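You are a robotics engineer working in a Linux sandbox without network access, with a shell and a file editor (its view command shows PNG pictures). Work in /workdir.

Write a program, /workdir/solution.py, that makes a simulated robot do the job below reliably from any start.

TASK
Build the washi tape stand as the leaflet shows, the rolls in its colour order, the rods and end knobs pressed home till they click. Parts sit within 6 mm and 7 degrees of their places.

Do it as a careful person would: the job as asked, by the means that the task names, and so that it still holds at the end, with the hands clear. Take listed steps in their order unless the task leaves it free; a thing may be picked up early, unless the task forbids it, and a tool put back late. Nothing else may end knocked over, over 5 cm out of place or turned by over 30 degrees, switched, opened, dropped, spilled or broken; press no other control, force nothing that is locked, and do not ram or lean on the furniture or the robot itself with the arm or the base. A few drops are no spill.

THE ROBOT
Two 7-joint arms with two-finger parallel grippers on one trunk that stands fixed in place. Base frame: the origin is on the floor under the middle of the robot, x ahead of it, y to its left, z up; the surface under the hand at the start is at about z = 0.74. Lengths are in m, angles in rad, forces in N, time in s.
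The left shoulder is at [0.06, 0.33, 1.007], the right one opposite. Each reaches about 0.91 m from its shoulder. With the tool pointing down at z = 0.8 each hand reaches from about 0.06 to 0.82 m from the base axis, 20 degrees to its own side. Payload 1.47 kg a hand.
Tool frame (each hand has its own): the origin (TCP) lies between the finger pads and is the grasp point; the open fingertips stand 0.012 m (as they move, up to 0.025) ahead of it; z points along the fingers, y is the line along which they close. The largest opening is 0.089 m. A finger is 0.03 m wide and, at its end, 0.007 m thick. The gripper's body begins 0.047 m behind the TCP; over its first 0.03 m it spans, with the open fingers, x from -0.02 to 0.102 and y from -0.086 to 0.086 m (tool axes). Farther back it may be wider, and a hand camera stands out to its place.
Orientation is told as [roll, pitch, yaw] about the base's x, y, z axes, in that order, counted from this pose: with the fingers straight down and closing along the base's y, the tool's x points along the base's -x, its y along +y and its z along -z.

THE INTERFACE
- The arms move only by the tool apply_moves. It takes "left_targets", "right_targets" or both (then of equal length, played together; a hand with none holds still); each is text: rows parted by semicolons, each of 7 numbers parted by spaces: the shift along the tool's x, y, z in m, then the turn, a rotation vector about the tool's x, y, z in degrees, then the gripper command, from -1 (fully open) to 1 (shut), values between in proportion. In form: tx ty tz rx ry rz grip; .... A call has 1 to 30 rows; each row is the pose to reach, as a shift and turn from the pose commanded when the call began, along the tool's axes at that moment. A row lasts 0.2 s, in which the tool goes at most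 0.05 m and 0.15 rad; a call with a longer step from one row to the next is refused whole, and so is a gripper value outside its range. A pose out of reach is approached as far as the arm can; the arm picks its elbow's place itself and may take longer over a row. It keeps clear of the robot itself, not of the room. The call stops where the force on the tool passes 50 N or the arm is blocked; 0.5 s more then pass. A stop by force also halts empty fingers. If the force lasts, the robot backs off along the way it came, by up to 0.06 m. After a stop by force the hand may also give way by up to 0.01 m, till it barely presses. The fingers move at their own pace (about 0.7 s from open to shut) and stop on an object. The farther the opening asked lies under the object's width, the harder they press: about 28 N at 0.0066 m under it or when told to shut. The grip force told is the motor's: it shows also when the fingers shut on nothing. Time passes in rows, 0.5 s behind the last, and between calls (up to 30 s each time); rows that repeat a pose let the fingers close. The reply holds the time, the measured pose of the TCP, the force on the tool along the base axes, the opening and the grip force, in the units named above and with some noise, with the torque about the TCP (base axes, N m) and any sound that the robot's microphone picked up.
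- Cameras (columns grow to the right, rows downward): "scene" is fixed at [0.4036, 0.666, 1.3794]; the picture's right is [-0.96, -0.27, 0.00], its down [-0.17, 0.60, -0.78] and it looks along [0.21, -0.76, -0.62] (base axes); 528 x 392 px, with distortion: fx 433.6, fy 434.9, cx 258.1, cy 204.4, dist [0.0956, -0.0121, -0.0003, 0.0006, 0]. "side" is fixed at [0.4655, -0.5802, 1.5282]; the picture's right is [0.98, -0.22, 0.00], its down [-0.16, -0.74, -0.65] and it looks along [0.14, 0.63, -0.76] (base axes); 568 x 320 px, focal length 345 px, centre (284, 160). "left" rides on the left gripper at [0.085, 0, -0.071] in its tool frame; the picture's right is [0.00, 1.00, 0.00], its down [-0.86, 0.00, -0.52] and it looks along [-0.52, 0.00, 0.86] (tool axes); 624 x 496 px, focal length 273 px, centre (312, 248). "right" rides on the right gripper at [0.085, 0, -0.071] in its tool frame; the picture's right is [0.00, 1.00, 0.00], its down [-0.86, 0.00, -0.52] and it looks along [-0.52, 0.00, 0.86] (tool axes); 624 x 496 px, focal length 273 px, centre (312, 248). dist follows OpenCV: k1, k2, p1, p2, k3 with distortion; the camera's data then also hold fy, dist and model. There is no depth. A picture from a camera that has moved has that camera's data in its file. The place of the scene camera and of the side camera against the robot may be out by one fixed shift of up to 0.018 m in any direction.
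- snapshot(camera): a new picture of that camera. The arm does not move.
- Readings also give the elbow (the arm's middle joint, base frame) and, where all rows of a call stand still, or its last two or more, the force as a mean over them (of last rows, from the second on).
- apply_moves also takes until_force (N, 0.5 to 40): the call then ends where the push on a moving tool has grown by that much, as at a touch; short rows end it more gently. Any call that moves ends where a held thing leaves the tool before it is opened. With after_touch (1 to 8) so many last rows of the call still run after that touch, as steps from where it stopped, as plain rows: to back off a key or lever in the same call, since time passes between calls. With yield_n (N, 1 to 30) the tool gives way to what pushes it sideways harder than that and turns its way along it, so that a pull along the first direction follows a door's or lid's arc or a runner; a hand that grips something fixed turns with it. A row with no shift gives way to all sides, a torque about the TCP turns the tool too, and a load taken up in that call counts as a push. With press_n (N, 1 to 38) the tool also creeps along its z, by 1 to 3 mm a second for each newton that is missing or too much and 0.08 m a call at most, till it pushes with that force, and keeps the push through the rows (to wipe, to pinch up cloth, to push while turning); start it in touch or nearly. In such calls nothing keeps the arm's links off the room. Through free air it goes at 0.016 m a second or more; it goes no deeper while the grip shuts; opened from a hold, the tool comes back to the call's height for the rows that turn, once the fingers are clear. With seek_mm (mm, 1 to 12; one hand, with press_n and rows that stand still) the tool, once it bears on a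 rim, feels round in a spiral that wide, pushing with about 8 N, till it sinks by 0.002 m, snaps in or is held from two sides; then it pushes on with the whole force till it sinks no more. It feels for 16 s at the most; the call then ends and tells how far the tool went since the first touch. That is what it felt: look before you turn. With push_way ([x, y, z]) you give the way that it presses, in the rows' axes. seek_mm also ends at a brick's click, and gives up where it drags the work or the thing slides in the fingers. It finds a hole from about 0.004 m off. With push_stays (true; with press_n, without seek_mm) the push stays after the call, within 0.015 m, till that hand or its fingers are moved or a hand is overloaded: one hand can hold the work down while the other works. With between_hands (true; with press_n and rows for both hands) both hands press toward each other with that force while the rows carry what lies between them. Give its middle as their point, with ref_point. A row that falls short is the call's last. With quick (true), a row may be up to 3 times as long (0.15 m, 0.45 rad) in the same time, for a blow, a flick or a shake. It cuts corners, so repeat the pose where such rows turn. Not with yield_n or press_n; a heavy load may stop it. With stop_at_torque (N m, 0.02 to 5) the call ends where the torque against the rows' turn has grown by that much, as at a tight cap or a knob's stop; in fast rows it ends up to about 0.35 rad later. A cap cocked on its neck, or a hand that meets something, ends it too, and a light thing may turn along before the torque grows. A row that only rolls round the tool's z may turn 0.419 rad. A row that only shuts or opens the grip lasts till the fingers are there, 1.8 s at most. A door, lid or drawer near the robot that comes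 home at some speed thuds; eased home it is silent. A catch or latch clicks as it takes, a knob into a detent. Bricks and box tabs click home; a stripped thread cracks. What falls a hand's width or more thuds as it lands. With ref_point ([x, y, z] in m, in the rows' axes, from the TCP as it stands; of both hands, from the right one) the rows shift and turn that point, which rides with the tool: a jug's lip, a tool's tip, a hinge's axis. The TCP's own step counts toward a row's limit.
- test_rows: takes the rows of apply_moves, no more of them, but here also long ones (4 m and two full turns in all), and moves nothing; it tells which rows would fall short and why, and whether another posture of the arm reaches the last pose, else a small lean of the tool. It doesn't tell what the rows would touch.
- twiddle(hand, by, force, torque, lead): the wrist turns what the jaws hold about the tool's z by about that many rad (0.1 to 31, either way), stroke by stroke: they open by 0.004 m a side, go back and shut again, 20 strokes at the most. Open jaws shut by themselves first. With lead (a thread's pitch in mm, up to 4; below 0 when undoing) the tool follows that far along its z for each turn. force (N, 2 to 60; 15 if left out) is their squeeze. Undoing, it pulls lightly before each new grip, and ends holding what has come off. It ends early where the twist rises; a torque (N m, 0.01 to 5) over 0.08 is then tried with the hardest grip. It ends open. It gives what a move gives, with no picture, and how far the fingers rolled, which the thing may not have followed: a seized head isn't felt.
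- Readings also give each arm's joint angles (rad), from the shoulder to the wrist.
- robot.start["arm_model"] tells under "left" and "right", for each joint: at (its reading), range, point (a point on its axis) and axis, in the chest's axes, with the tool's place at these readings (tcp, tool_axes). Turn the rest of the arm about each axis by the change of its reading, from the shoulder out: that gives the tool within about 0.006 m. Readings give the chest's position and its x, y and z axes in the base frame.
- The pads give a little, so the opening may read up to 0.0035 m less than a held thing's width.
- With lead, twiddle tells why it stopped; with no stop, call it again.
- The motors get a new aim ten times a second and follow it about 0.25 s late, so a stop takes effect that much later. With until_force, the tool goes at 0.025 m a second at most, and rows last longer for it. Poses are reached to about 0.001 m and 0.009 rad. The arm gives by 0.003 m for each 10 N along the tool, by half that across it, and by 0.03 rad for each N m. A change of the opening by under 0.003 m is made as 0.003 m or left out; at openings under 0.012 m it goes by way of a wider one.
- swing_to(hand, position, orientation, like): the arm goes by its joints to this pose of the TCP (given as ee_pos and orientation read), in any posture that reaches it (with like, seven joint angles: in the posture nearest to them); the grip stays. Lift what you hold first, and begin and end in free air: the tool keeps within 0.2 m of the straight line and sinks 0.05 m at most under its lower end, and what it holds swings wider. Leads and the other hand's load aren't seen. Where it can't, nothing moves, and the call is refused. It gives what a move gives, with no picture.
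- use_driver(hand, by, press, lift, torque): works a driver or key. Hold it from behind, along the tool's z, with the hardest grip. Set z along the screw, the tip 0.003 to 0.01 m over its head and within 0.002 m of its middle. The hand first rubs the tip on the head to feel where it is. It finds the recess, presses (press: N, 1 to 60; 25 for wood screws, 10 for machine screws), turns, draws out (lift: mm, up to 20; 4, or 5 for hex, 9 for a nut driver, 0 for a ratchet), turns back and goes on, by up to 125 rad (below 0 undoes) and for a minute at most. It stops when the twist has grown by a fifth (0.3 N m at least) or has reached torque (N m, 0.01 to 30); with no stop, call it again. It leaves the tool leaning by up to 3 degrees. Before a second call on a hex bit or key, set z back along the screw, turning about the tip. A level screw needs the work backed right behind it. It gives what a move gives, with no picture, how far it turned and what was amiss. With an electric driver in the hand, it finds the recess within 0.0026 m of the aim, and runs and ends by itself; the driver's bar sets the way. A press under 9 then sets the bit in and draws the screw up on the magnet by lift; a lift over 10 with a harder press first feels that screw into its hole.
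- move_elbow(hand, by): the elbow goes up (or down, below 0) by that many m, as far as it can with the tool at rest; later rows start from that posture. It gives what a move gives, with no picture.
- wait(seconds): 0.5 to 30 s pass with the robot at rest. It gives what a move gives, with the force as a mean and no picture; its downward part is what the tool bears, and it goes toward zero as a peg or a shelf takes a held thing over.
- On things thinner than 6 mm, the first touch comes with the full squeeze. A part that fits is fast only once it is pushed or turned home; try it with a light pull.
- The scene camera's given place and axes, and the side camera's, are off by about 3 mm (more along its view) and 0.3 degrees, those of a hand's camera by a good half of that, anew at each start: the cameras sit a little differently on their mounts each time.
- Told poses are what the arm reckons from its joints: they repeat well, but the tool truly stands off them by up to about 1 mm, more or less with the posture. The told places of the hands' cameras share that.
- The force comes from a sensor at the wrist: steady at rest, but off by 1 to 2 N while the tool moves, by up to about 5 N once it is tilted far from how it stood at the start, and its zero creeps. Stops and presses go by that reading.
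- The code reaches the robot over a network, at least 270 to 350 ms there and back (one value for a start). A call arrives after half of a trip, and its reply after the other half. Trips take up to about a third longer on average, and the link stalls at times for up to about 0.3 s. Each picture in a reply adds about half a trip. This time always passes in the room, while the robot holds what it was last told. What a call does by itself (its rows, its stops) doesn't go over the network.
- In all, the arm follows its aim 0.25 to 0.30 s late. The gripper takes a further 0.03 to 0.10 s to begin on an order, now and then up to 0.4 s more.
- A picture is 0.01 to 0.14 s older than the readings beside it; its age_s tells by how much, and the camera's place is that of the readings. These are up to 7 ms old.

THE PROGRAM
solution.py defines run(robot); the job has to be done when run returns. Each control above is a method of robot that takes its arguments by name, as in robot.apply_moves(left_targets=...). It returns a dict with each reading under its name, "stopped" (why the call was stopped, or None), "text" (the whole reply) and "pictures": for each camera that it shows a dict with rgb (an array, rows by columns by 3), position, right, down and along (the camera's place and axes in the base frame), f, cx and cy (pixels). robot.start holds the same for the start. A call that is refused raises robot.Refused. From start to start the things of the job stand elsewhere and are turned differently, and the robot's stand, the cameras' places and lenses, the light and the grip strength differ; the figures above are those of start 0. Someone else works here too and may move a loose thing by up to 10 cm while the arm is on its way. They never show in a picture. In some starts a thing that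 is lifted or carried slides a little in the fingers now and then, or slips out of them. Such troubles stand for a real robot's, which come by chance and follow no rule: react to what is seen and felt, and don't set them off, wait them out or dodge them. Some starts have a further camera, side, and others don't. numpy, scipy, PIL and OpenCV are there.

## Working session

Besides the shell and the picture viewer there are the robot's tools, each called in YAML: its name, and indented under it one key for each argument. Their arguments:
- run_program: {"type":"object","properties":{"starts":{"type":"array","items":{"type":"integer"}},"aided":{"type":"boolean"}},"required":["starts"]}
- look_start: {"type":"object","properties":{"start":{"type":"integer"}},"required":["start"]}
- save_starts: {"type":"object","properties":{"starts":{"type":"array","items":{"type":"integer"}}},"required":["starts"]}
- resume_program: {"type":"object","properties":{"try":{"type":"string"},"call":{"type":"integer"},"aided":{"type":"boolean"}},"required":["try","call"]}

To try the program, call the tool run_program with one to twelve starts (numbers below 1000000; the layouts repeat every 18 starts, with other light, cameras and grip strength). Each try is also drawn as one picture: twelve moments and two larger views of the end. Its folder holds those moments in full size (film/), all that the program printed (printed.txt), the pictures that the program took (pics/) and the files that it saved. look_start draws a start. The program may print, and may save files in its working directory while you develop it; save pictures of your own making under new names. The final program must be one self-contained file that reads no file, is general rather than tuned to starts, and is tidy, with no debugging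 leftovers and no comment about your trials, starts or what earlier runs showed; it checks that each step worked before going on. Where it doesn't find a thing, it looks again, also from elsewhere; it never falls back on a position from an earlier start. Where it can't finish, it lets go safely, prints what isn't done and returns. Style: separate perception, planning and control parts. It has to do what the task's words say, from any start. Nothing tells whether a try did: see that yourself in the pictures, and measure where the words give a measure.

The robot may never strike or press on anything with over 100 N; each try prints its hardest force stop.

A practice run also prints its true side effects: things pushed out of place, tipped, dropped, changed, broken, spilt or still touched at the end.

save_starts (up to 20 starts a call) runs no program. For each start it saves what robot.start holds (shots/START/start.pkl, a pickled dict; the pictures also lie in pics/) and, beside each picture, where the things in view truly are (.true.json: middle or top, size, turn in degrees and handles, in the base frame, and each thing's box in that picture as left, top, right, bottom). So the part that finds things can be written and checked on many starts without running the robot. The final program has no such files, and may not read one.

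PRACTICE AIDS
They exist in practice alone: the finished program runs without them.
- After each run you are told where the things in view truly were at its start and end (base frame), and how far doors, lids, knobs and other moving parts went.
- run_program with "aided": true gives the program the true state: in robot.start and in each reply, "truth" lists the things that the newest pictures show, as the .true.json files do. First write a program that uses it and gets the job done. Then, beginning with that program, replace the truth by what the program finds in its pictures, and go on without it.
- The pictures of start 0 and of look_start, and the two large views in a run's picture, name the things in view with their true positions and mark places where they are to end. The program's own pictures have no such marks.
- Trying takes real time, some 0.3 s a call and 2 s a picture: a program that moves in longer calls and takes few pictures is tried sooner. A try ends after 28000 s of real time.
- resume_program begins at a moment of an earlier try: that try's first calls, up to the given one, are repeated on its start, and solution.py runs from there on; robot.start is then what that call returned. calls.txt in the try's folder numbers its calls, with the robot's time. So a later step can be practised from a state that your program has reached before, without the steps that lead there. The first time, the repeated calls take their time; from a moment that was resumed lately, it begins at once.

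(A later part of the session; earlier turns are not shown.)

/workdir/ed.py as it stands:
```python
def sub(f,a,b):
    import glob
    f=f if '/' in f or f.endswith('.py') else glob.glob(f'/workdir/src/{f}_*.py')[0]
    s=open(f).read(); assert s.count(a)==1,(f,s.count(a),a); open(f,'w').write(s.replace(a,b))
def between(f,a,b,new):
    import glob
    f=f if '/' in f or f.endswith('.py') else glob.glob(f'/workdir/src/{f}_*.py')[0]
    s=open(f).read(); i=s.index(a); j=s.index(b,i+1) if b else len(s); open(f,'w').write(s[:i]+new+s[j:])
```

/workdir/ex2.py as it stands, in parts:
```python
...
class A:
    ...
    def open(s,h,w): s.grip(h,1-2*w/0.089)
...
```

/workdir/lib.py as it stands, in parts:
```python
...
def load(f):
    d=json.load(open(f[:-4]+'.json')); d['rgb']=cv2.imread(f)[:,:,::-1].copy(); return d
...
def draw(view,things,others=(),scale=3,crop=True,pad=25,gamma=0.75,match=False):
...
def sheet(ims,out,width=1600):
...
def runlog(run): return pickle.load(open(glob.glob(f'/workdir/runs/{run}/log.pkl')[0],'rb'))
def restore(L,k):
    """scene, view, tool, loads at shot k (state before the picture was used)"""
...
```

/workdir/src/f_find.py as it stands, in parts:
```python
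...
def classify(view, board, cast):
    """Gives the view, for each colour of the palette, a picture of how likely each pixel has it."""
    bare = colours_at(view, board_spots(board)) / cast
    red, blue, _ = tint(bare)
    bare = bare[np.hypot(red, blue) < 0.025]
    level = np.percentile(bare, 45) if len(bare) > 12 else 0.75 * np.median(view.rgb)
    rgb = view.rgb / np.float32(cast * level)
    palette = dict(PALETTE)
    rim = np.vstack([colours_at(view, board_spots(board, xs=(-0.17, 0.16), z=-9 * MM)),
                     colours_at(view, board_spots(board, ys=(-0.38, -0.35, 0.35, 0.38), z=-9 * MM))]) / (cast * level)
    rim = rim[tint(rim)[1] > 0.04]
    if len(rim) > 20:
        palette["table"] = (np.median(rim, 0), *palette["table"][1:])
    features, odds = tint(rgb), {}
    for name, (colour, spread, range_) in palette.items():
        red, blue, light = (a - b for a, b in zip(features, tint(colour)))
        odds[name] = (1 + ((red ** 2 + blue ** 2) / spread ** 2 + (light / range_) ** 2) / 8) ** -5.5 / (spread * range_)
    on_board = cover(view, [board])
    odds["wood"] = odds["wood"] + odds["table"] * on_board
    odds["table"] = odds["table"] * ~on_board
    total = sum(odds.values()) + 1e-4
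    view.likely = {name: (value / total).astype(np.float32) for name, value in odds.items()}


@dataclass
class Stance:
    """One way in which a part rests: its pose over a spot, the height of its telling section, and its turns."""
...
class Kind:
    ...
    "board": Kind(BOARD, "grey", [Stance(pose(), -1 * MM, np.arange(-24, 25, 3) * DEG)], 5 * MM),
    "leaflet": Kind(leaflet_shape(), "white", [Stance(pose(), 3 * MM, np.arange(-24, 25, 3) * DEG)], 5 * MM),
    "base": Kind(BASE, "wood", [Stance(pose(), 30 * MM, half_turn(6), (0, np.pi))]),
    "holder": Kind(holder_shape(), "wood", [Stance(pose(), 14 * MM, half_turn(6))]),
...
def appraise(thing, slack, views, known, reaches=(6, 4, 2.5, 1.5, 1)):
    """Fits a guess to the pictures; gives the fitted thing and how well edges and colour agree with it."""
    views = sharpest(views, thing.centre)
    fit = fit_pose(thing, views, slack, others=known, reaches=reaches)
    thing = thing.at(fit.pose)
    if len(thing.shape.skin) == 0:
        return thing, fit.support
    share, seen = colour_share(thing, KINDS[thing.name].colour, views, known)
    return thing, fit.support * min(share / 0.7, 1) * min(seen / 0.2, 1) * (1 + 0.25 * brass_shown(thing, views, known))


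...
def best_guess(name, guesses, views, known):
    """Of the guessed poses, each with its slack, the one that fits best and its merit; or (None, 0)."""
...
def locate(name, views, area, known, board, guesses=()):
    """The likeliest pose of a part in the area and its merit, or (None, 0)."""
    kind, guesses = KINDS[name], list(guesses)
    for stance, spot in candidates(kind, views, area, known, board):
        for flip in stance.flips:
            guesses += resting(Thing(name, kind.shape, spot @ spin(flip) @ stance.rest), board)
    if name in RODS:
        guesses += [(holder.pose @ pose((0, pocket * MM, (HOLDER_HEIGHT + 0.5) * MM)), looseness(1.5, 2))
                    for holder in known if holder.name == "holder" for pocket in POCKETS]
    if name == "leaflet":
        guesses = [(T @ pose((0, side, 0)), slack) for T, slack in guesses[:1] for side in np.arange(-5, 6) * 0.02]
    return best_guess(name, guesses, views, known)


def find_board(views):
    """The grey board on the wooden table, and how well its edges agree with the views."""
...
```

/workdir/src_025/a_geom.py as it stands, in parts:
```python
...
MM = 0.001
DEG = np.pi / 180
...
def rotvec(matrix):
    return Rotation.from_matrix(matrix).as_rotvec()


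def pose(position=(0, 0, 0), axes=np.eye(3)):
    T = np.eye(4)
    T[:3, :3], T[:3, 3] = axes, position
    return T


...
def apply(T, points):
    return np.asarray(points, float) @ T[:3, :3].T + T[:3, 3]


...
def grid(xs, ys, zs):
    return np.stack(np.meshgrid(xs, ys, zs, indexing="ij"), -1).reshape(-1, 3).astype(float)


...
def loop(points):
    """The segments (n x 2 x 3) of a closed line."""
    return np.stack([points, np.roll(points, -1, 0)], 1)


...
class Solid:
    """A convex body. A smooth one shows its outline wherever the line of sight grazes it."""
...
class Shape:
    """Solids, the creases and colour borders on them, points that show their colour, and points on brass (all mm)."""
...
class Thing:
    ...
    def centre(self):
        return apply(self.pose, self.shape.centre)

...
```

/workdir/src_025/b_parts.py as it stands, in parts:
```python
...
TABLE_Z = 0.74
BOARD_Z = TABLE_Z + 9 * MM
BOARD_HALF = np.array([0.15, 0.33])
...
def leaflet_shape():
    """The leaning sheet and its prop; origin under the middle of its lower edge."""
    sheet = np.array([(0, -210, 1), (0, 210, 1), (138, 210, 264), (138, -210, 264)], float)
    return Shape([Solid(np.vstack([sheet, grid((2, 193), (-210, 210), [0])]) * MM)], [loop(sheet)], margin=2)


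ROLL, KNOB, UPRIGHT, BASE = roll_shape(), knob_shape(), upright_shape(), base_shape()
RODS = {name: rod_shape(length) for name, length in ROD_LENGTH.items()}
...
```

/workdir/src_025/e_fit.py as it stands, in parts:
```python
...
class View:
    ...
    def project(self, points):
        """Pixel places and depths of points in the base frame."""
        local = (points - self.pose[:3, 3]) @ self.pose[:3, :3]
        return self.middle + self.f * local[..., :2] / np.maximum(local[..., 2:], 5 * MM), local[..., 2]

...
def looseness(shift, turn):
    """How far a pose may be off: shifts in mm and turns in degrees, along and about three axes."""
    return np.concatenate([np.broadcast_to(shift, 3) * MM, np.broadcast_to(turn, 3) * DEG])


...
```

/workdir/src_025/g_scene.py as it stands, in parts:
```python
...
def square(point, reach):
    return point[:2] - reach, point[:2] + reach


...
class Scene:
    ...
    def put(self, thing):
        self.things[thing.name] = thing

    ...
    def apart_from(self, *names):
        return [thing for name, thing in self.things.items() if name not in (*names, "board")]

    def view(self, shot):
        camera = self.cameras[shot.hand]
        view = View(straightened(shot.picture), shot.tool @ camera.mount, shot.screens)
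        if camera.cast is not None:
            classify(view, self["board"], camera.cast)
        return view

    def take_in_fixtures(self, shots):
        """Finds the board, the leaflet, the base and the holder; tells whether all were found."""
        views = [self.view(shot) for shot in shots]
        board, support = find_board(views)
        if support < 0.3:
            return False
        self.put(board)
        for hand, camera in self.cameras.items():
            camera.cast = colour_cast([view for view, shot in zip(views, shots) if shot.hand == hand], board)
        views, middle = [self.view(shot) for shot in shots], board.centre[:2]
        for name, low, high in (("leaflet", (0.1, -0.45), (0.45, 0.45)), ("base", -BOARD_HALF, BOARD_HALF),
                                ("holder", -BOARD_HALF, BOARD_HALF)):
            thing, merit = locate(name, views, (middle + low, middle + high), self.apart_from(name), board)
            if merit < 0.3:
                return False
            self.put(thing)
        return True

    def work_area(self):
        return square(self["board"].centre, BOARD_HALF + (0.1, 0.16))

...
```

View /workdir/v/a.png

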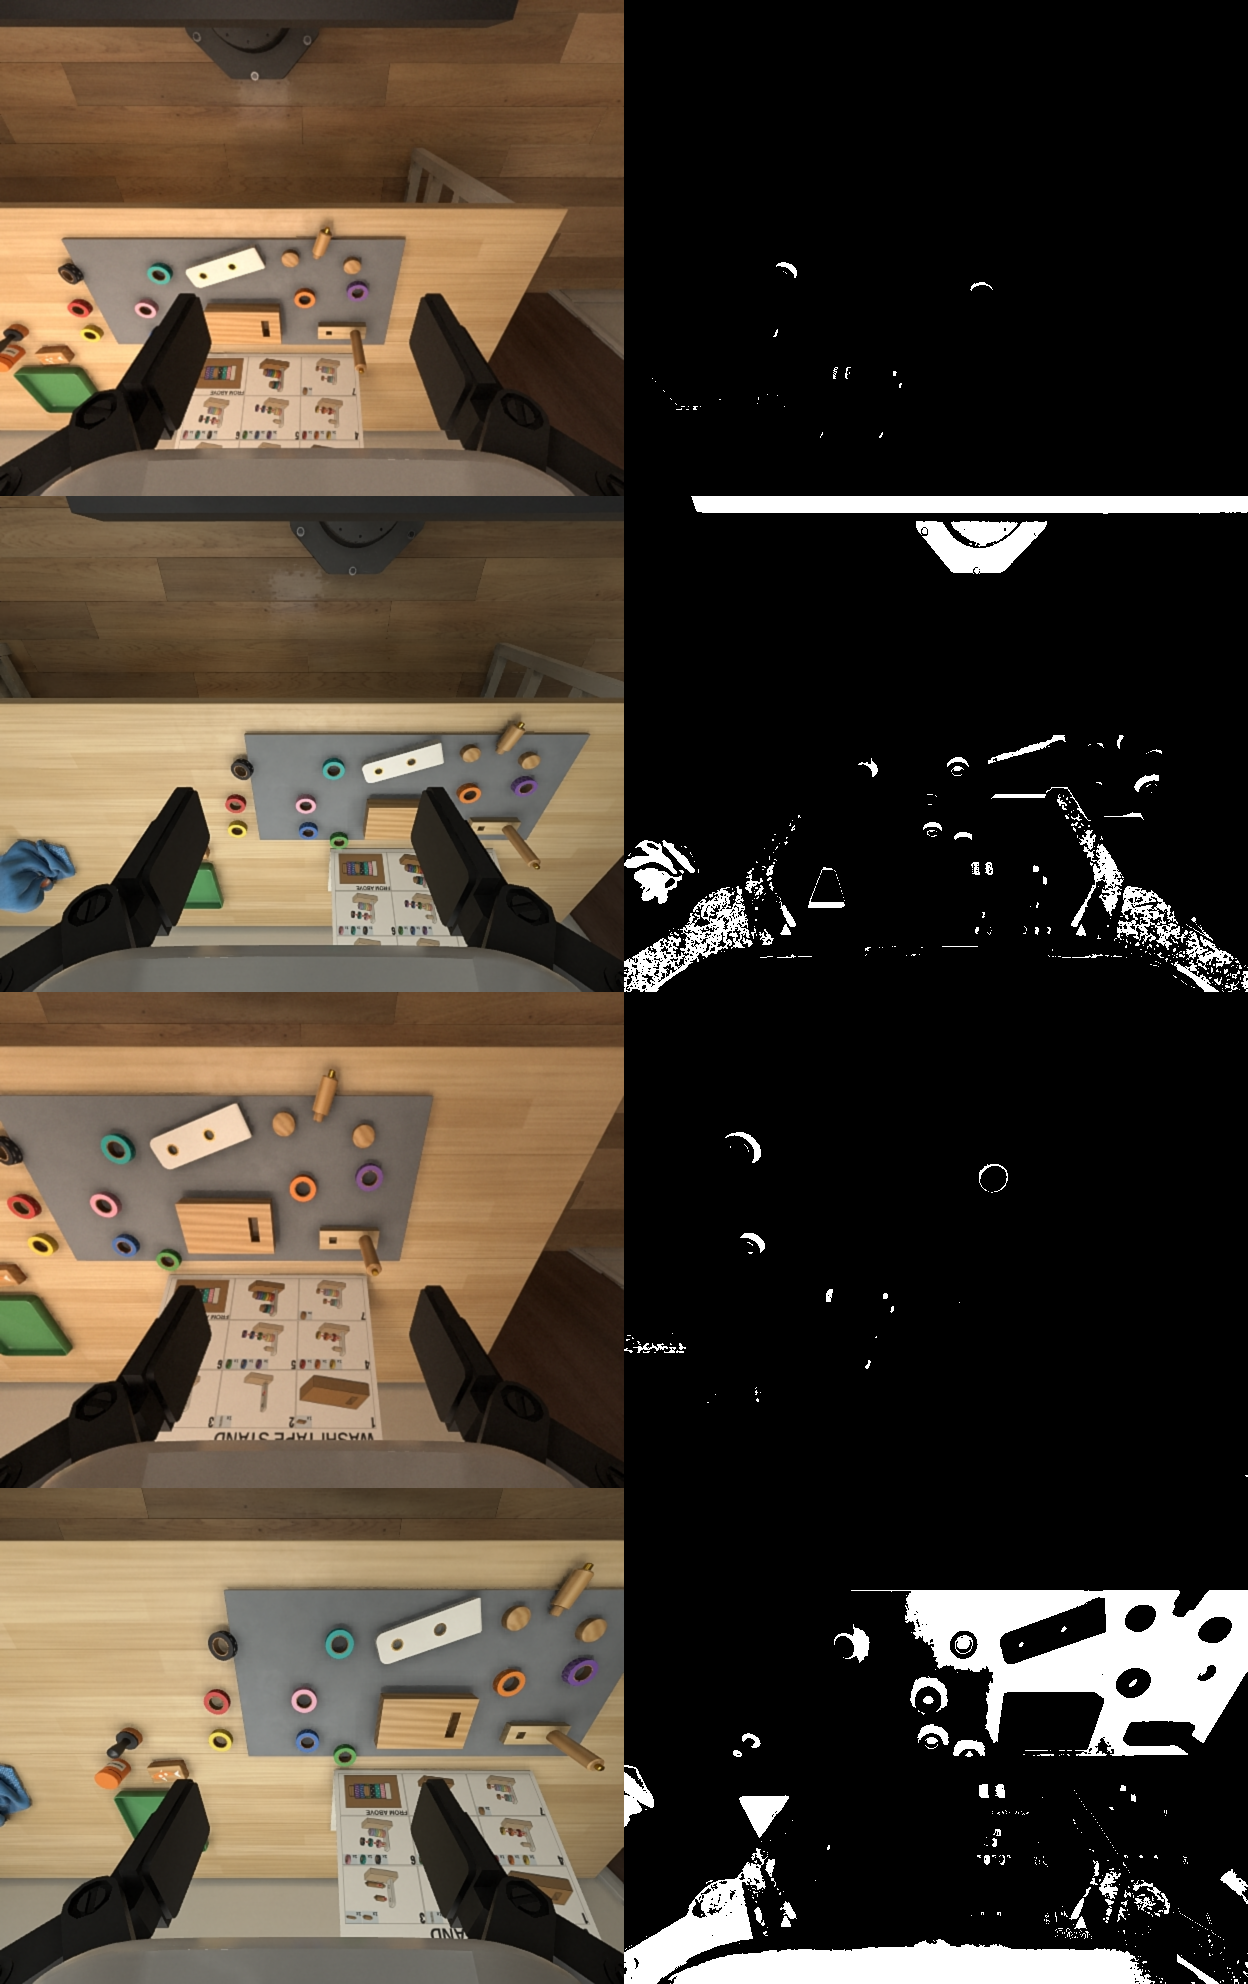

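```bash
cd /workdir; cat > t21.py <<'E'
from lib import *
SC=pickle.load(open('data/scenes.pkl','rb'))
for i in range(18):
    s=SC[i]; print(i,(s['leaflet'][:2,3]-s['board'][:2,3]).round(3),round(rotvec(s['leaflet'][:3,:3])[2]/DEG,1),s['board'][:2,3].round(3),round(rotvec(s['board'][:3,:3])[2]/DEG,1), (s['holder'][:2,3]-s['board'][:2,3]).round(3))
E
OMP_NUM_THREADS=1 python3 t21.py; cat t8_q6.txt
```

```text
0 [ 0.176 -0.004] -1.8 [0.64  0.051] 0.0 [0.091 0.219]
1 [ 0.191 -0.022] 1.4 [0.389 0.101] 0.1 [0.089 0.219]
2 [0.17  0.013] -0.5 [0.489 0.1  ] 0.1 [0.091 0.221]
3 [ 0.184 -0.   ] 0.1 [0.49 0.1 ] 0.1 [0.092 0.22 ]
4 [0.192 0.198] -0.2 [0.637 0.05 ] -0.1 [0.092 0.22 ]
5 [0.169 0.093] 0.8 [0.538 0.051] 0.2 [0.092 0.22 ]
6 [ 0.183 -0.011] -1.5 [ 0.538 -0.05 ] 0.3 [0.091 0.221]
7 [0.179 0.075] 1.0 [ 0.49 -0.  ] 0.0 [0.091 0.22 ]
8 [0.191 0.007] -0.5 [ 0.389 -0.051] 0.0 [0.089 0.221]
9 [0.197 0.047] 3.7 [0.39  0.102] -0.1 [0.09  0.219]
10 [ 0.19  -0.003] 2.3 [0.39 0.  ] 0.0 [0.089 0.22 ]
11 [0.197 0.044] 6.5 [0.439 0.049] 0.0 [0.091 0.221]
12 [ 0.19  -0.055] 2.0 [ 0.391 -0.   ] 0.0 [0.09 0.22]
13 [0.181 0.011] 1.5 [0.44 0.1 ] -0.0 [0.09 0.22]
14 [0.189 0.021] 0.7 [0.439 0.1  ] 0.1 [0.093 0.221]
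15 [ 0.184 -0.   ] 0.1 [0.439 0.151] 0.1 [0.09 0.22]
16 [0.182 0.   ] -0.1 [0.389 0.001] 0.1 [0.09  0.221]
17 [ 0.183 -0.   ] 0.2 [0.541 0.15 ] -0.3 [0.092 0.221]
0 [0.7  0.05] upr:5.1 lon:relaylw241.6 sho:relaylw242.7 red:3.4 ora:P4.6 yel:3.4 gre:3.3 blu:3.1 pur:P4.3 pin:3.3 tea:3.1 bla:3.1 fir:P3.8 sec:P3.3 t=126
```

```bash
cd /workdir; python3 - <<'E'
from ed import *
sub('f','''    if name == "leaflet":
        guesses = [(T @ pose((0, side, 0)), slack) for T, slack in guesses[:1] for side in np.arange(-5, 6) * 0.02]
''','')
sub('f','''    "leaflet": Kind(leaflet_shape(), "white", [Stance(pose(), 3 * MM, np.arange(-24, 25, 3) * DEG)], 5 * MM),
''','''    "leaflet": Kind(leaflet_shape(), "white", [], 5 * MM),
''')
open('/workdir/src/f_find.py','a').write('''def find_leaflet(views, board):
    """The leaflet, which stands somewhere along the board's far edge, and how well its edges agree with the views."""
    slack = looseness((15, 12, 0.5), (0.3, 1.5, 5))
    guesses = [(board.pose @ pose((BOARD_HALF[0] + behind, side, TABLE_Z - BOARD_Z)), slack)
               for behind in (0.025, 0.05) for side in np.linspace(-0.27, 0.27, 19)]
    return best_guess("leaflet", guesses, views, [])


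''')
between('g','''        views, middle = [self.view(shot) for shot in shots], board.centre[:2]''','''    def work_area''','''        views = [self.view(shot) for shot in shots]
        for name in ("leaflet", "base", "holder"):
            thing, merit = (find_leaflet(views, board) if name == "leaflet" else
                            locate(name, views, square(board.centre, BOARD_HALF), self.apart_from(name), board))
            if merit < 0.3:
                return False
            self.put(thing)
        return True

''')
E
tail -c 900 src/f_find.py; cat > t20.py <<'E'
from lib import *
import lib
ims=[]
for f in sorted(glob.glob('runs/02[45]_start*')):
    L=runlog(f[5:]); shots=[restore(L,k)[3] for k in range(4)]
    sc,_,H,_=restore(L,min(12,len(L['shots'])-1)); old=dict(sc.things); sc.things={}
    for c in sc.cameras.values(): c.cast=None
    views=[sc.view(s) for s in shots]; b,_=find_board(views); t=time.time(); l,m=find_leaflet(views,b)
    print(f[5:],round(m,2),(l.pose[:3,3]-b.pose[:3,3]).round(3),(rotvec(l.pose[:3,:3])/DEG).round(1),'leaflet' in old and (1000*(l.centre-old['leaflet'].centre)).round(1),'%.1fs'%(time.time()-t),flush=True)
E
OMP_NUM_THREADS=1 python3 t20.py
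```

```text
h <= np.percentile(warmth, 30)], 0))
        view.likely = {"grey": np.float32((red + blue < 0.06) & (light < np.log(3 * 1.45)))}
    guesses = candidates(KINDS["board"], views, ((0.0, -0.8), (1.1, 0.8)), [], count=1)
    if not guesses:
        return None, 0.0
    board = Thing("board", BOARD, guesses[0][1])
    fit = fit_pose(board, views, looseness((10, 10, 0.2), (0.02, 0.02, 3)), reaches=(12, 8, 5, 3, 2, 1.5))
    return board.at(fit.pose), fit.support


def find_leaflet(views, board):
    """The leaflet, which stands somewhere along the board's far edge, and how well its edges agree with the views."""
    slack = looseness((15, 12, 0.5), (0.3, 1.5, 5))
    guesses = [(board.pose @ pose((BOARD_HALF[0] + behind, side, TABLE_Z - BOARD_Z)), slack)
               for behind in (0.025, 0.05) for side in np.linspace(-0.27, 0.27, 19)]
    return best_guess("leaflet", guesses, views, [])


024_start0 0.92 [ 0.174 -0.004 -0.005] [ 0.1  2.1 -2. ] [-84.4  -4.4   0.1] 1.8s
024_start1 0.65 [ 0.187 -0.022 -0.008] [ 0.1  0.8 -0. ] [-1.2  0.2 -0.5] 2.4s
024_start10 0.59 [ 0.192  0.004 -0.006] [0.1 1.8 1.8] [-1.9 -0.1  0. ] 2.5s
024_start13 0.71 [ 0.181  0.011 -0.006] [0.  1.7 1.2] [8.3 1.3 0.1] 2.3s
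024_start14 0.66 [ 0.193  0.023 -0.007] [ 0.   0.9 -0. ] [ 0.7 -0.7  0. ] 2.3s
024_start17 0.62 [ 0.185 -0.002 -0.006] [-0.1  1.9  0.9] [ 1.2  0.5 -0.2] 2.2s
024_start2 0.79 [ 0.171  0.013 -0.006] [ 0.2  2.  -0.4] [ 3.1  0.5 -0.2] 2.4s
024_start3 0.68 [ 0.184 -0.    -0.007] [0.1 1.5 0.3] [ 1.6  0.4 -1. ] 2.3s
024_start5 0.6 [ 0.173  0.091 -0.007] [-0.7  1.4 -0.2] [0.9 1.  0. ] 2.2s
024_start7 0.58 [ 0.177  0.075 -0.007] [0.2 1.2 0.5] [ 5.  -0.5 -0.5] 2.3s
024_start8 0.73 [ 0.191  0.007 -0.001] [ 0.   3.9 -0.4] [ 6.2 -0.7  0.7] 2.4s
024_start9 0.46 [ 0.198  0.045 -0.011] [ 0.6 -0.7  3.6] [ 2.4 -0.5 -0.8] 2.5s
025_start18 0.65 [ 0.177 -0.007 -0.006] [ 0.2  1.7 -1.3] [ 4.7 -1.1 -0. ] 1.9s
025_start19 0.5 [ 0.191 -0.024 -0.01 ] [ 0.4 -0.1  1. ] [-0.3  0.7 -1.1] 2.5s
025_start22 0.9 [ 0.19   0.056 -0.006] [ 0.1  1.7 -0.2] False 1.9s
025_start24 0.64 [ 0.189 -0.012 -0.011] [-0.1 -0.8  0.1] [ 0.9  0.  -0.5] 2.2s
025_start26 0.57 [ 0.201  0.006 -0.007] [ 0.1  0.8 -0.2] [1.5 0.1 1.1] 2.5s
025_start27 0.52 [ 0.151 -0.253 -0.006] [-0.4  1.8 -0.4] [ -40.2 -304.5   -0.1] 2.4s
025_start28 0.71 [ 0.189  0.004 -0.004] [0.6 2.3 2.5] [5.2 0.7 1.2] 2.2s
025_start29 0.62 [ 0.2    0.046 -0.007] [0.2 0.9 5. ] [ 4.8  1.2 -0.1] 2.0s
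025_start30 0.76 [ 0.189 -0.053 -0.005] [0.2 2.4 1.7] [ 3.9 -0.4 -0.4] 2.2s
025_start32 0.51 [ 0.195  0.022 -0.011] [ 0.4 -1.   1. ] [ 0.3  0.1 -0.4] 2.0s
025_start33 0.61 [ 0.194  0.001 -0.013] [ 0.4 -2.2  0.8] [-1.2  0.1 -0.7] 1.9s
025_start34 0.6 [ 0.195  0.003 -0.007] [0.5 1.1 0.3] [-1.2  0.4  0.4] 2.2s
```

```bash
cd /workdir; cat > t22.py <<'E'
from lib import *
ims=[]
for run in ('025_start27','025_start33'):
    L=runlog(run); shots=[restore(L,k)[3] for k in range(4)]
    sc,_,H,_=restore(L,12); old=dict(sc.things)
    views=[sc.view(s) for s in shots]; l,m=find_leaflet(views,sc['board'])
    for v in views[2:]:
        ims+=[draw(v,[l,old['leaflet']],scale=1,crop=False,gamma=1)]
sheet(ims,'v/a.png',1300)
E
OMP_NUM_THREADS=1 python3 t22.py
```

```text
(no output)
```

View /workdir/v/a.png

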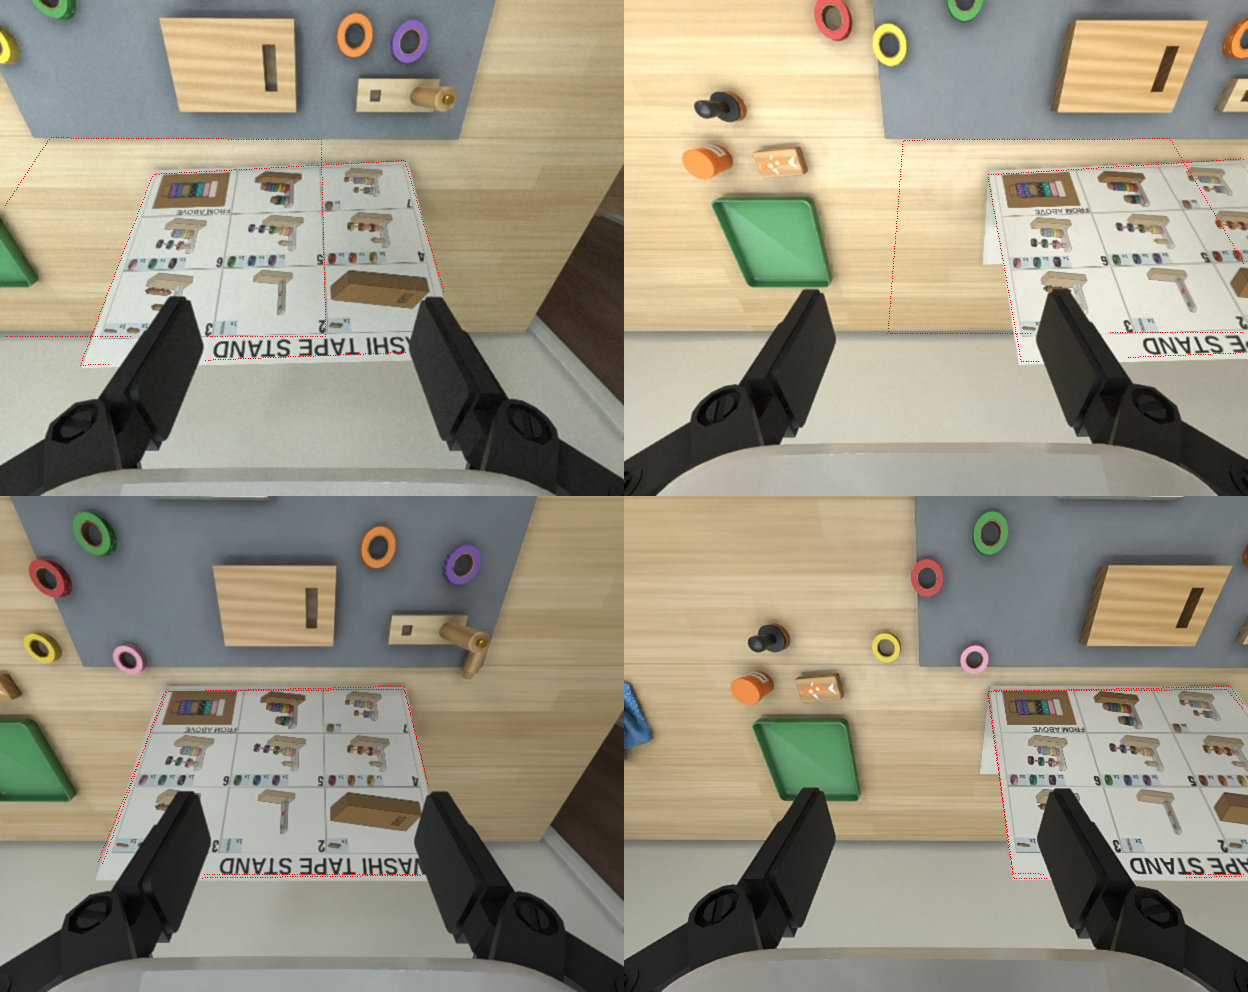

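```bash
cd /workdir; python3 - <<'E'
from ed import *
between('b','''    sheet = np.array([(0, -210, 1)''','''ROLL, KNOB, UPRIGHT''','''    sheet = np.array([(0, -210, 4), (0, 210, 4), (146, 210, 262.5), (146, -210, 262.5)], float)
    skin = np.linspace(np.linspace(sheet[0], sheet[1], 12), np.linspace(sheet[3], sheet[2], 12), 8)[1:-1, 1:-1]
    return Shape([Solid(np.vstack([sheet, grid((2, 193), (-210, 210), [0])]) * MM)], [loop(sheet)], skin, margin=2)


''')
sub('f','''Kind(leaflet_shape(), "white", [], 5 * MM)''','''Kind(leaflet_shape(), "paper", [], 5 * MM)''')
sub('f','''for name, value in odds.items()}
''','''for name, value in odds.items()}
    view.likely["paper"] = view.likely["white"] + view.likely["grey"]
''')
sub('f','looseness((15, 12, 0.5), (0.3, 1.5, 5))','looseness((15, 12, 0.2), (0.1, 0.2, 5))')
sub('f','''    if len(thing.shape.skin) == 0:
        return thing, fit.support
''','')
E
sed -i 's/    views=\[sc.view(s) for s in shots\]; b,_=find_board(views); t=/    sc.take_in_fixtures(shots); views=[sc.view(s) for s in shots]; b=sc["board"]; t=/' t20.py; OMP_NUM_THREADS=1 python3 t20.py; cat t8_q6.txt
```

```text
024_start0 0.9 [ 0.175 -0.004 -0.009] [ 0.  0. -2.] [-88.5  -4.2  -0.1] 1.9s
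024_start1 0.68 [ 0.186 -0.022 -0.009] [ 0.   0.3 -0.1] [-3.1  0.4 -0.3] 2.4s
024_start10 0.59 [ 0.192  0.004 -0.009] [0.1 0.1 1.7] [-5.8 -0.2  0.1] 2.4s
024_start13 0.7 [ 0.181  0.011 -0.009] [0.  0.1 1.2] [ 4.6  1.3 -0.1] 2.3s
024_start14 0.64 [ 0.192  0.023 -0.01 ] [-0.  -0.3 -0.1] [-3.  -0.9 -0. ] 2.3s
024_start17 0.63 [ 0.185 -0.002 -0.009] [-0.   0.   0.9] [-3.   0.4 -0. ] 2.1s
024_start2 0.78 [ 0.171  0.013 -0.009] [ 0.1  0.2 -0.4] [-0.9  0.6 -0.1] 2.3s
024_start3 0.65 [ 0.184 -0.    -0.009] [0.  0.1 0.3] [-1.9  0.3 -0.1] 2.3s
024_start5 0.56 [ 0.172  0.09  -0.009] [0.  0.1 0.2] [-2.5 -0.6  0.1] 2.3s
024_start7 0.69 [ 0.181  0.078 -0.009] [-0.  -0.  -1.3] [ 7. -0.  0.] 2.3s
024_start8 0.74 [ 0.192  0.007 -0.009] [-0.1  0.3 -0.4] [-0.5 -0.6 -0.3] 2.5s
024_start9 0.55 [ 0.193  0.048 -0.009] [0.  0.2 2.2] [-0.3  1.8 -0.2] 2.4s
025_start18 0.65 [ 0.177 -0.007 -0.009] [ 0.   0.  -1.3] [ 0.8 -0.9 -0.1] 2.0s
025_start19 0.6 [ 0.194 -0.02  -0.009] [ 0.1  0.1 -0.1] [ 3.2  3.1 -0.2] 2.5s
025_start22 0.9 [ 0.19   0.056 -0.009] [ 0.   0.  -0.2] False 2.0s
025_start24 0.63 [ 0.186 -0.012 -0.009] [ 0.1  0.  -0.1] [-0.5 -0.2 -0.2] 2.3s
025_start26 0.5 [ 0.197  0.005 -0.009] [0.1 0.1 0.7] [-3.3  0.6 -0.1] 2.4s
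025_start27 0.51 [ 0.192  0.049 -0.009] [-0.   0.2  2.4] [-2.8  1.8 -0.1] 2.5s
025_start28 0.71 [ 0.192  0.003 -0.009] [0.  0.1 1.4] [3.4 0.  0. ] 2.6s
025_start29 0.65 [ 0.189  0.042 -0.009] [-0.   0.   5.5] [-8.1 -1.  -0.4] 2.4s
025_start30 0.73 [ 0.19  -0.053 -0.009] [0.1 0.2 1.6] [-0.8 -0.4 -0.3] 2.6s
025_start32 0.47 [ 0.191  0.02  -0.009] [ 0.  -0.1  1.7] [-1.   0.5 -0.3] 2.3s
025_start33 0.81 [ 0.192  0.002 -0.009] [0.1 0.1 0.5] [ 2.1  1.7 -0.2] 2.2s
025_start34 0.53 [ 0.195  0.003 -0.009] [ 0.2 -0.1  0.4] [-4.8  0.4  0.2] 2.5s
0 [0.7  0.05] upr:5.1 lon:relaylw241.6 sho:relaylw242.7 red:3.4 ora:P4.6 yel:3.4 gre:3.3 blu:3.1 pur:P4.3 pin:3.3 tea:3.1 bla:3.1 fir:P3.8 sec:P3.3 t=126
1 [0.45 0.1 ] upr:6.1 lon:P3.8 sho:relayrw242.8n red:3.2 ora:P7.5 yel:3.2 gre:relayrw446.1n blu:3.4 pur:P4.5 pin:3.4 tea:3.1 bla:2.9 fir:3.8 sec:P3.5 t=81
2 [0.55 0.1 ] upr:3.1 lon:P4.0 sho:relaylw241.7 red:3.6 ora:P3.8 yel:3.0 gre:3.6 blu:3.2 pur:P4.1 pin:3.1 tea:2.9 bla:3.2 fir:3.8 sec:3.6 t=49
3 [0.55 0.1 ] upr:4.4 lon:P3.9 sho:relaylw242.4 red:3.5 ora:P3.7 yel:3.0 gre:3.4 blu:3.5 pur:8.3 pin:3.2 tea:3.2 bla:3.0 fir:3.8 sec:3.6 t=60
4 [0.7  0.05] upr:3.6 lon:relaylw241.6 sho:5.1 red:3.7 ora:P4.1 yel:3.5 gre:3.8 blu:3.8 pur:P4.2 pin:3.3 tea:3.2 bla:3.3 fir:3.4 sec:P3.5 t=74
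```

```bash
cd /workdir; grep -n -A45 "MOUNT first knob" runs/025_start19/log.txt | cut -c1-190 | sed -n '1,75p' | grep -v "^[0-9]*-   [0-9]* [0-9]*s \(swing\|apply\)" | head -40; cat > t23.py <<'E'
from lib import *
L=runlog('025_start19'); ims=[]
sc,_,H,_=restore(L,69)
print(list(sc.things))
for k in range(64,72):
    s=L['shots'][k]; sc,view,H,shot=restore(L,k)
    tr=[t for t in (s['truth'] or []) if 'knob' in t['name']]
    print(k,[(t['name'],t.get('middle') or t.get('top'),t.get('turn'),t.get('size')) for t in tr])
E
OMP_NUM_THREADS=1 python3 t23.py | cut -c1-400
```

```text
656:== MOUNT first knob after call 465
657-fetch first knob 0.125
658-take right first knob
660-  -> route right 4 pieces cpu10.8
665-   shot 61 right
666-  -> find first knob True [0.84] [287.9 306.2 757.0] moved[1.7 -1.5 -0.0]
670-  -> take right first knob True cost 3.4 open 48 cpu11.1
671-  -> route right none cpu13.8
672-!!  Setback('the right arm has no clear way')
673-regroup first knob
674:== MOUNT first knob after call 475
675-  -> route right none cpu16.2
676-!!  Setback('the right arm has no clear way')
677-regroup first knob
681:== MOUNT first knob after call 478
682-  -> route right 3 pieces cpu4.3
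684-!!  Dropped('the first knob slipped out of the fingers')
685-regroup first knob
686-sweep
691-   shot 62 left
693-   shot 63 left
697-   shot 64 right
699-   shot 65 right
700-  -> measure_stand base d[11.4 0.2 -2.1] t[0.0 -0.0 0.3] s0.47 n795 cpu0.4
701:== MOUNT first knob after call 496
702-fetch first knob 0.125
703-search first knob
708-   shot 66 left
711-   shot 67 left
712-  -> find first knob True [0.61] [428.8 259.0 757.0]
714-take right first knob
716-  -> route right 3 pieces cpu8.0
720-   shot 68 right
721-  -> find first knob True [0.77] [429.1 257.7 757.0] moved[0.3 -1.3 -0.0]
725-  -> take right first knob True cost 4.2 open 48 cpu8.3
726-  -> route right 3 pieces cpu8.4
730-hold 0.125
['board', 'leaflet', 'base', 'holder', 'second knob', 'upright', 'long rod', 'short rod', 'red', 'orange', 'yellow', 'green', 'blue', 'purple', 'pink', 'teal', 'black']
64 [('end knob', None, None, [0.034, 0.034, 0.017]), ('end knob', None, None, [0.034, 0.034, 0.017])]
65 [('end knob', None, None, [0.034, 0.034, 0.017]), ('end knob', None, None, [0.034, 0.034, 0.017])]
66 [('end knob', None, None, [0.034, 0.034, 0.017]), ('end knob', None, None, [0.034, 0.034, 0.017])]
67 [('end knob', None, None, [0.034, 0.034, 0.017]), ('end knob', None, None, [0.034, 0.034, 0.017])]
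68 [('end knob', None, None, [0.034, 0.034, 0.017]), ('end knob', None, None, [0.034, 0.034, 0.017])]
69 [('end knob', None, None, [0.034, 0.034, 0.017]), ('end knob', None, None, [0.034, 0.034, 0.017])]
70 [('end knob', None, None, [0.034, 0.034, 0.017]), ('end knob', None, None, [0.034, 0.034, 0.017])]
71 [('end knob', None, None, [0.034, 0.034, 0.017]), ('end knob', None, None, [0.034, 0.034, 0.017])]
```

```bash
cd /workdir; cat > t23.py <<'E'
from lib import *
L=runlog('025_start19'); ims=[]
print([t for t in L['shots'][68]['truth'] if 'knob' in t['name']])
for k,c in ((61,(0.2879,0.3062,0.757)),(62,(0.4288,0.259,0.757)),(66,(0.4288,0.259,0.757)),(67,(0.4288,0.259,0.757)),(68,(0.4288,0.259,0.757)),(70,None),(71,None)):
    sc,view,H,shot=restore(L,k)
    c=np.array(c) if c else apply(shot.tool,H.loads['right'].centre)
    p,d=view.project(c); r=int(0.03*273/d); x,y=p.astype(int)
    im=np.asarray(shot.picture['rgb'])[max(y-r,0):y+r,max(x-r,0):x+r,::-1]
    if im.size: ims.append(cv2.resize(im,(300,300),interpolation=cv2.INTER_CUBIC))
sheet(ims,'v/a.png',1200)
E
OMP_NUM_THREADS=1 python3 t23.py | cut -c1-700
```

```text
[{'name': 'end knob', 'centre': [0.427, 0.259, 0.757], 'size': [0.034, 0.034, 0.017], 'yaw': -13.0, 'tilt': 180, 'foot_top_z': [0.749, 0.766]}, {'name': 'end knob', 'centre': [0.301, 0.227, 0.757], 'size': [0.034, 0.034, 0.017], 'yaw': -76.0, 'tilt': 0, 'foot_top_z': [0.749, 0.766]}]
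```

View /workdir/v/a.png

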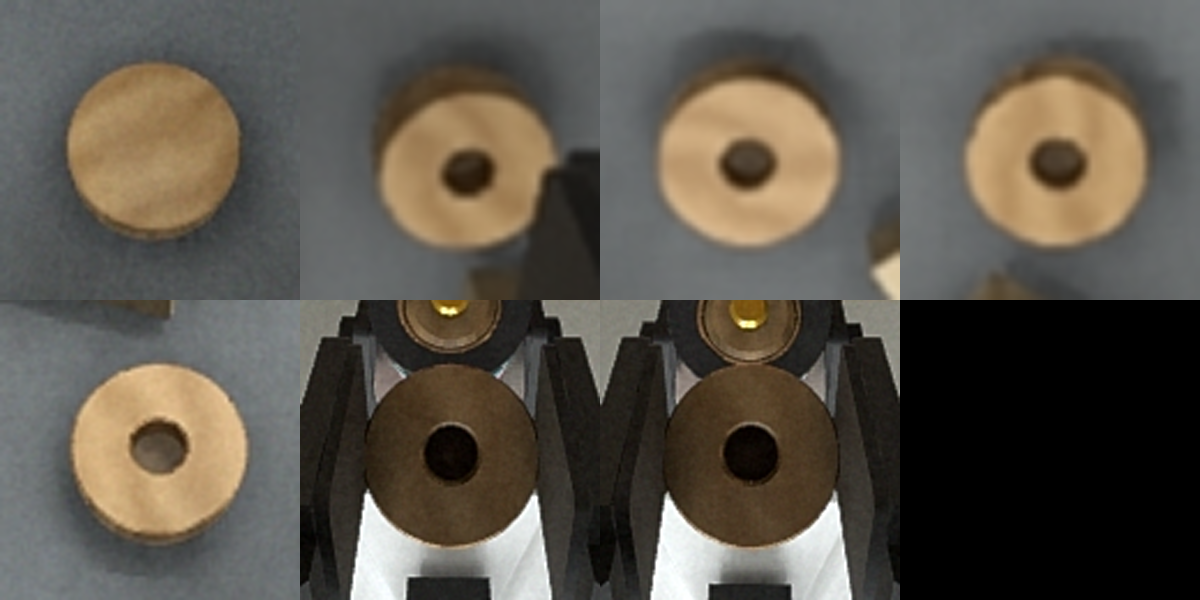

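```bash
cd /workdir; grep -B3 "Dropped(" runs/*/log.txt | cut -c1-210 | head -70; grep -c "" runs/*/log.txt | awk -F: '$2>300' | wc -l; cat t8_q6.txt | tail -n +6
```

```text
runs/024_start0/log.txt-  -> take right short rod True cost 3.7 open 38 cpu0.8
runs/024_start0/log.txt-   304 803s swing R[613.5 9.7 866.8] e[-0.2 -0.5 -0.3] o23.6 F[1.0 1.0 0.4] q[0.56 0.58 0.02 1.58 -0.16 0.81 -0.10] dq0.00  
runs/024_start0/log.txt-   305 805s swing R[637.8 15.9 877.5] e[0.0 0.0 0.0] o0.0 F[1.3 0.6 0.7] q[0.51 0.71 0.06 1.31 -0.08 1.02 0.46] dq1.86 stopped (right hand): the held thing left the tool 
runs/024_start0/log.txt:!!  Dropped('the short rod slipped out of the fingers')
--
runs/024_start5/log.txt-   33 71s apply R[498.0 6.6 773.6] e[0.1 0.2 0.0] o63.9 F[0.3 -0.1 0.1]   
runs/024_start5/log.txt-   34 72s apply R[497.6 7.0 773.6] e[-0.3 0.6 0.0] o50.1 F[0.3 -0.1 0.1]   
runs/024_start5/log.txt-   35 74s apply R[497.7 6.2 829.2] e[0.0 0.0 0.0] o0.9 F[-0.1 0.1 -0.1]  stopped in row 6 (right hand): the held thing left the tool 
runs/024_start5/log.txt:!!  Dropped('the upright slipped out of the fingers')
--
runs/025_start19/log.txt-== MOUNT first knob after call 478
runs/025_start19/log.txt-  -> route right 3 pieces cpu4.3
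runs/025_start19/log.txt-   479 988s swing R[425.2 250.3 1021.2] e[0.0 0.0 0.0] o0.0 F[0.2 -0.6 3.1] q[0.50 0.33 0.56 1.91 0.28 0.15 0.01] dq0.22 stopped (right hand): the held thing left the tool thud
runs/025_start19/log.txt:!!  Dropped('the first knob slipped out of the fingers')
--
runs/025_start33/log.txt-  -> take right upright True cost 3.8 open 64 cpu0.9
runs/025_start33/log.txt-  -> route right 3 pieces cpu0.3
runs/025_start33/log.txt-   35 78s swing R[344.6 113.4 833.1] e[0.0 0.0 0.0] o0.0 F[0.9 -1.3 1.4] q[1.36 0.59 -0.42 1.64 0.18 1.24 2.40] dq0.57 stopped (right hand): the held thing left the tool 
runs/025_start33/log.txt:!!  Dropped('the upright slipped out of the fingers')
--
runs/025_start33/log.txt-   50 115s apply R[345.9 94.7 778.2] e[0.0 0.3 0.2] o64.2 F[-0.6 -0.4 0.1]   
runs/025_start33/log.txt-   51 117s apply R[346.1 94.6 778.0] e[0.2 0.2 -0.0] o50.2 F[-0.7 -0.5 0.1]   
runs/025_start33/log.txt-   52 119s apply R[346.2 95.0 828.7] e[0.0 0.0 0.0] o0.0 F[-0.4 -0.2 0.1]  stopped in row 6 (right hand): the held thing left the tool 
runs/025_start33/log.txt:!!  Dropped('the upright slipped out of the fingers')
21
5 [0.6  0.05] upr:5.7 lon:P4.0 sho:3.3 red:3.2 ora:P4.2 yel:3.3 gre:P7.3 blu:3.0 pur:P3.6 pin:3.2 tea:2.9 bla:2.7 fir:3.7 sec:P3.2 t=40
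```

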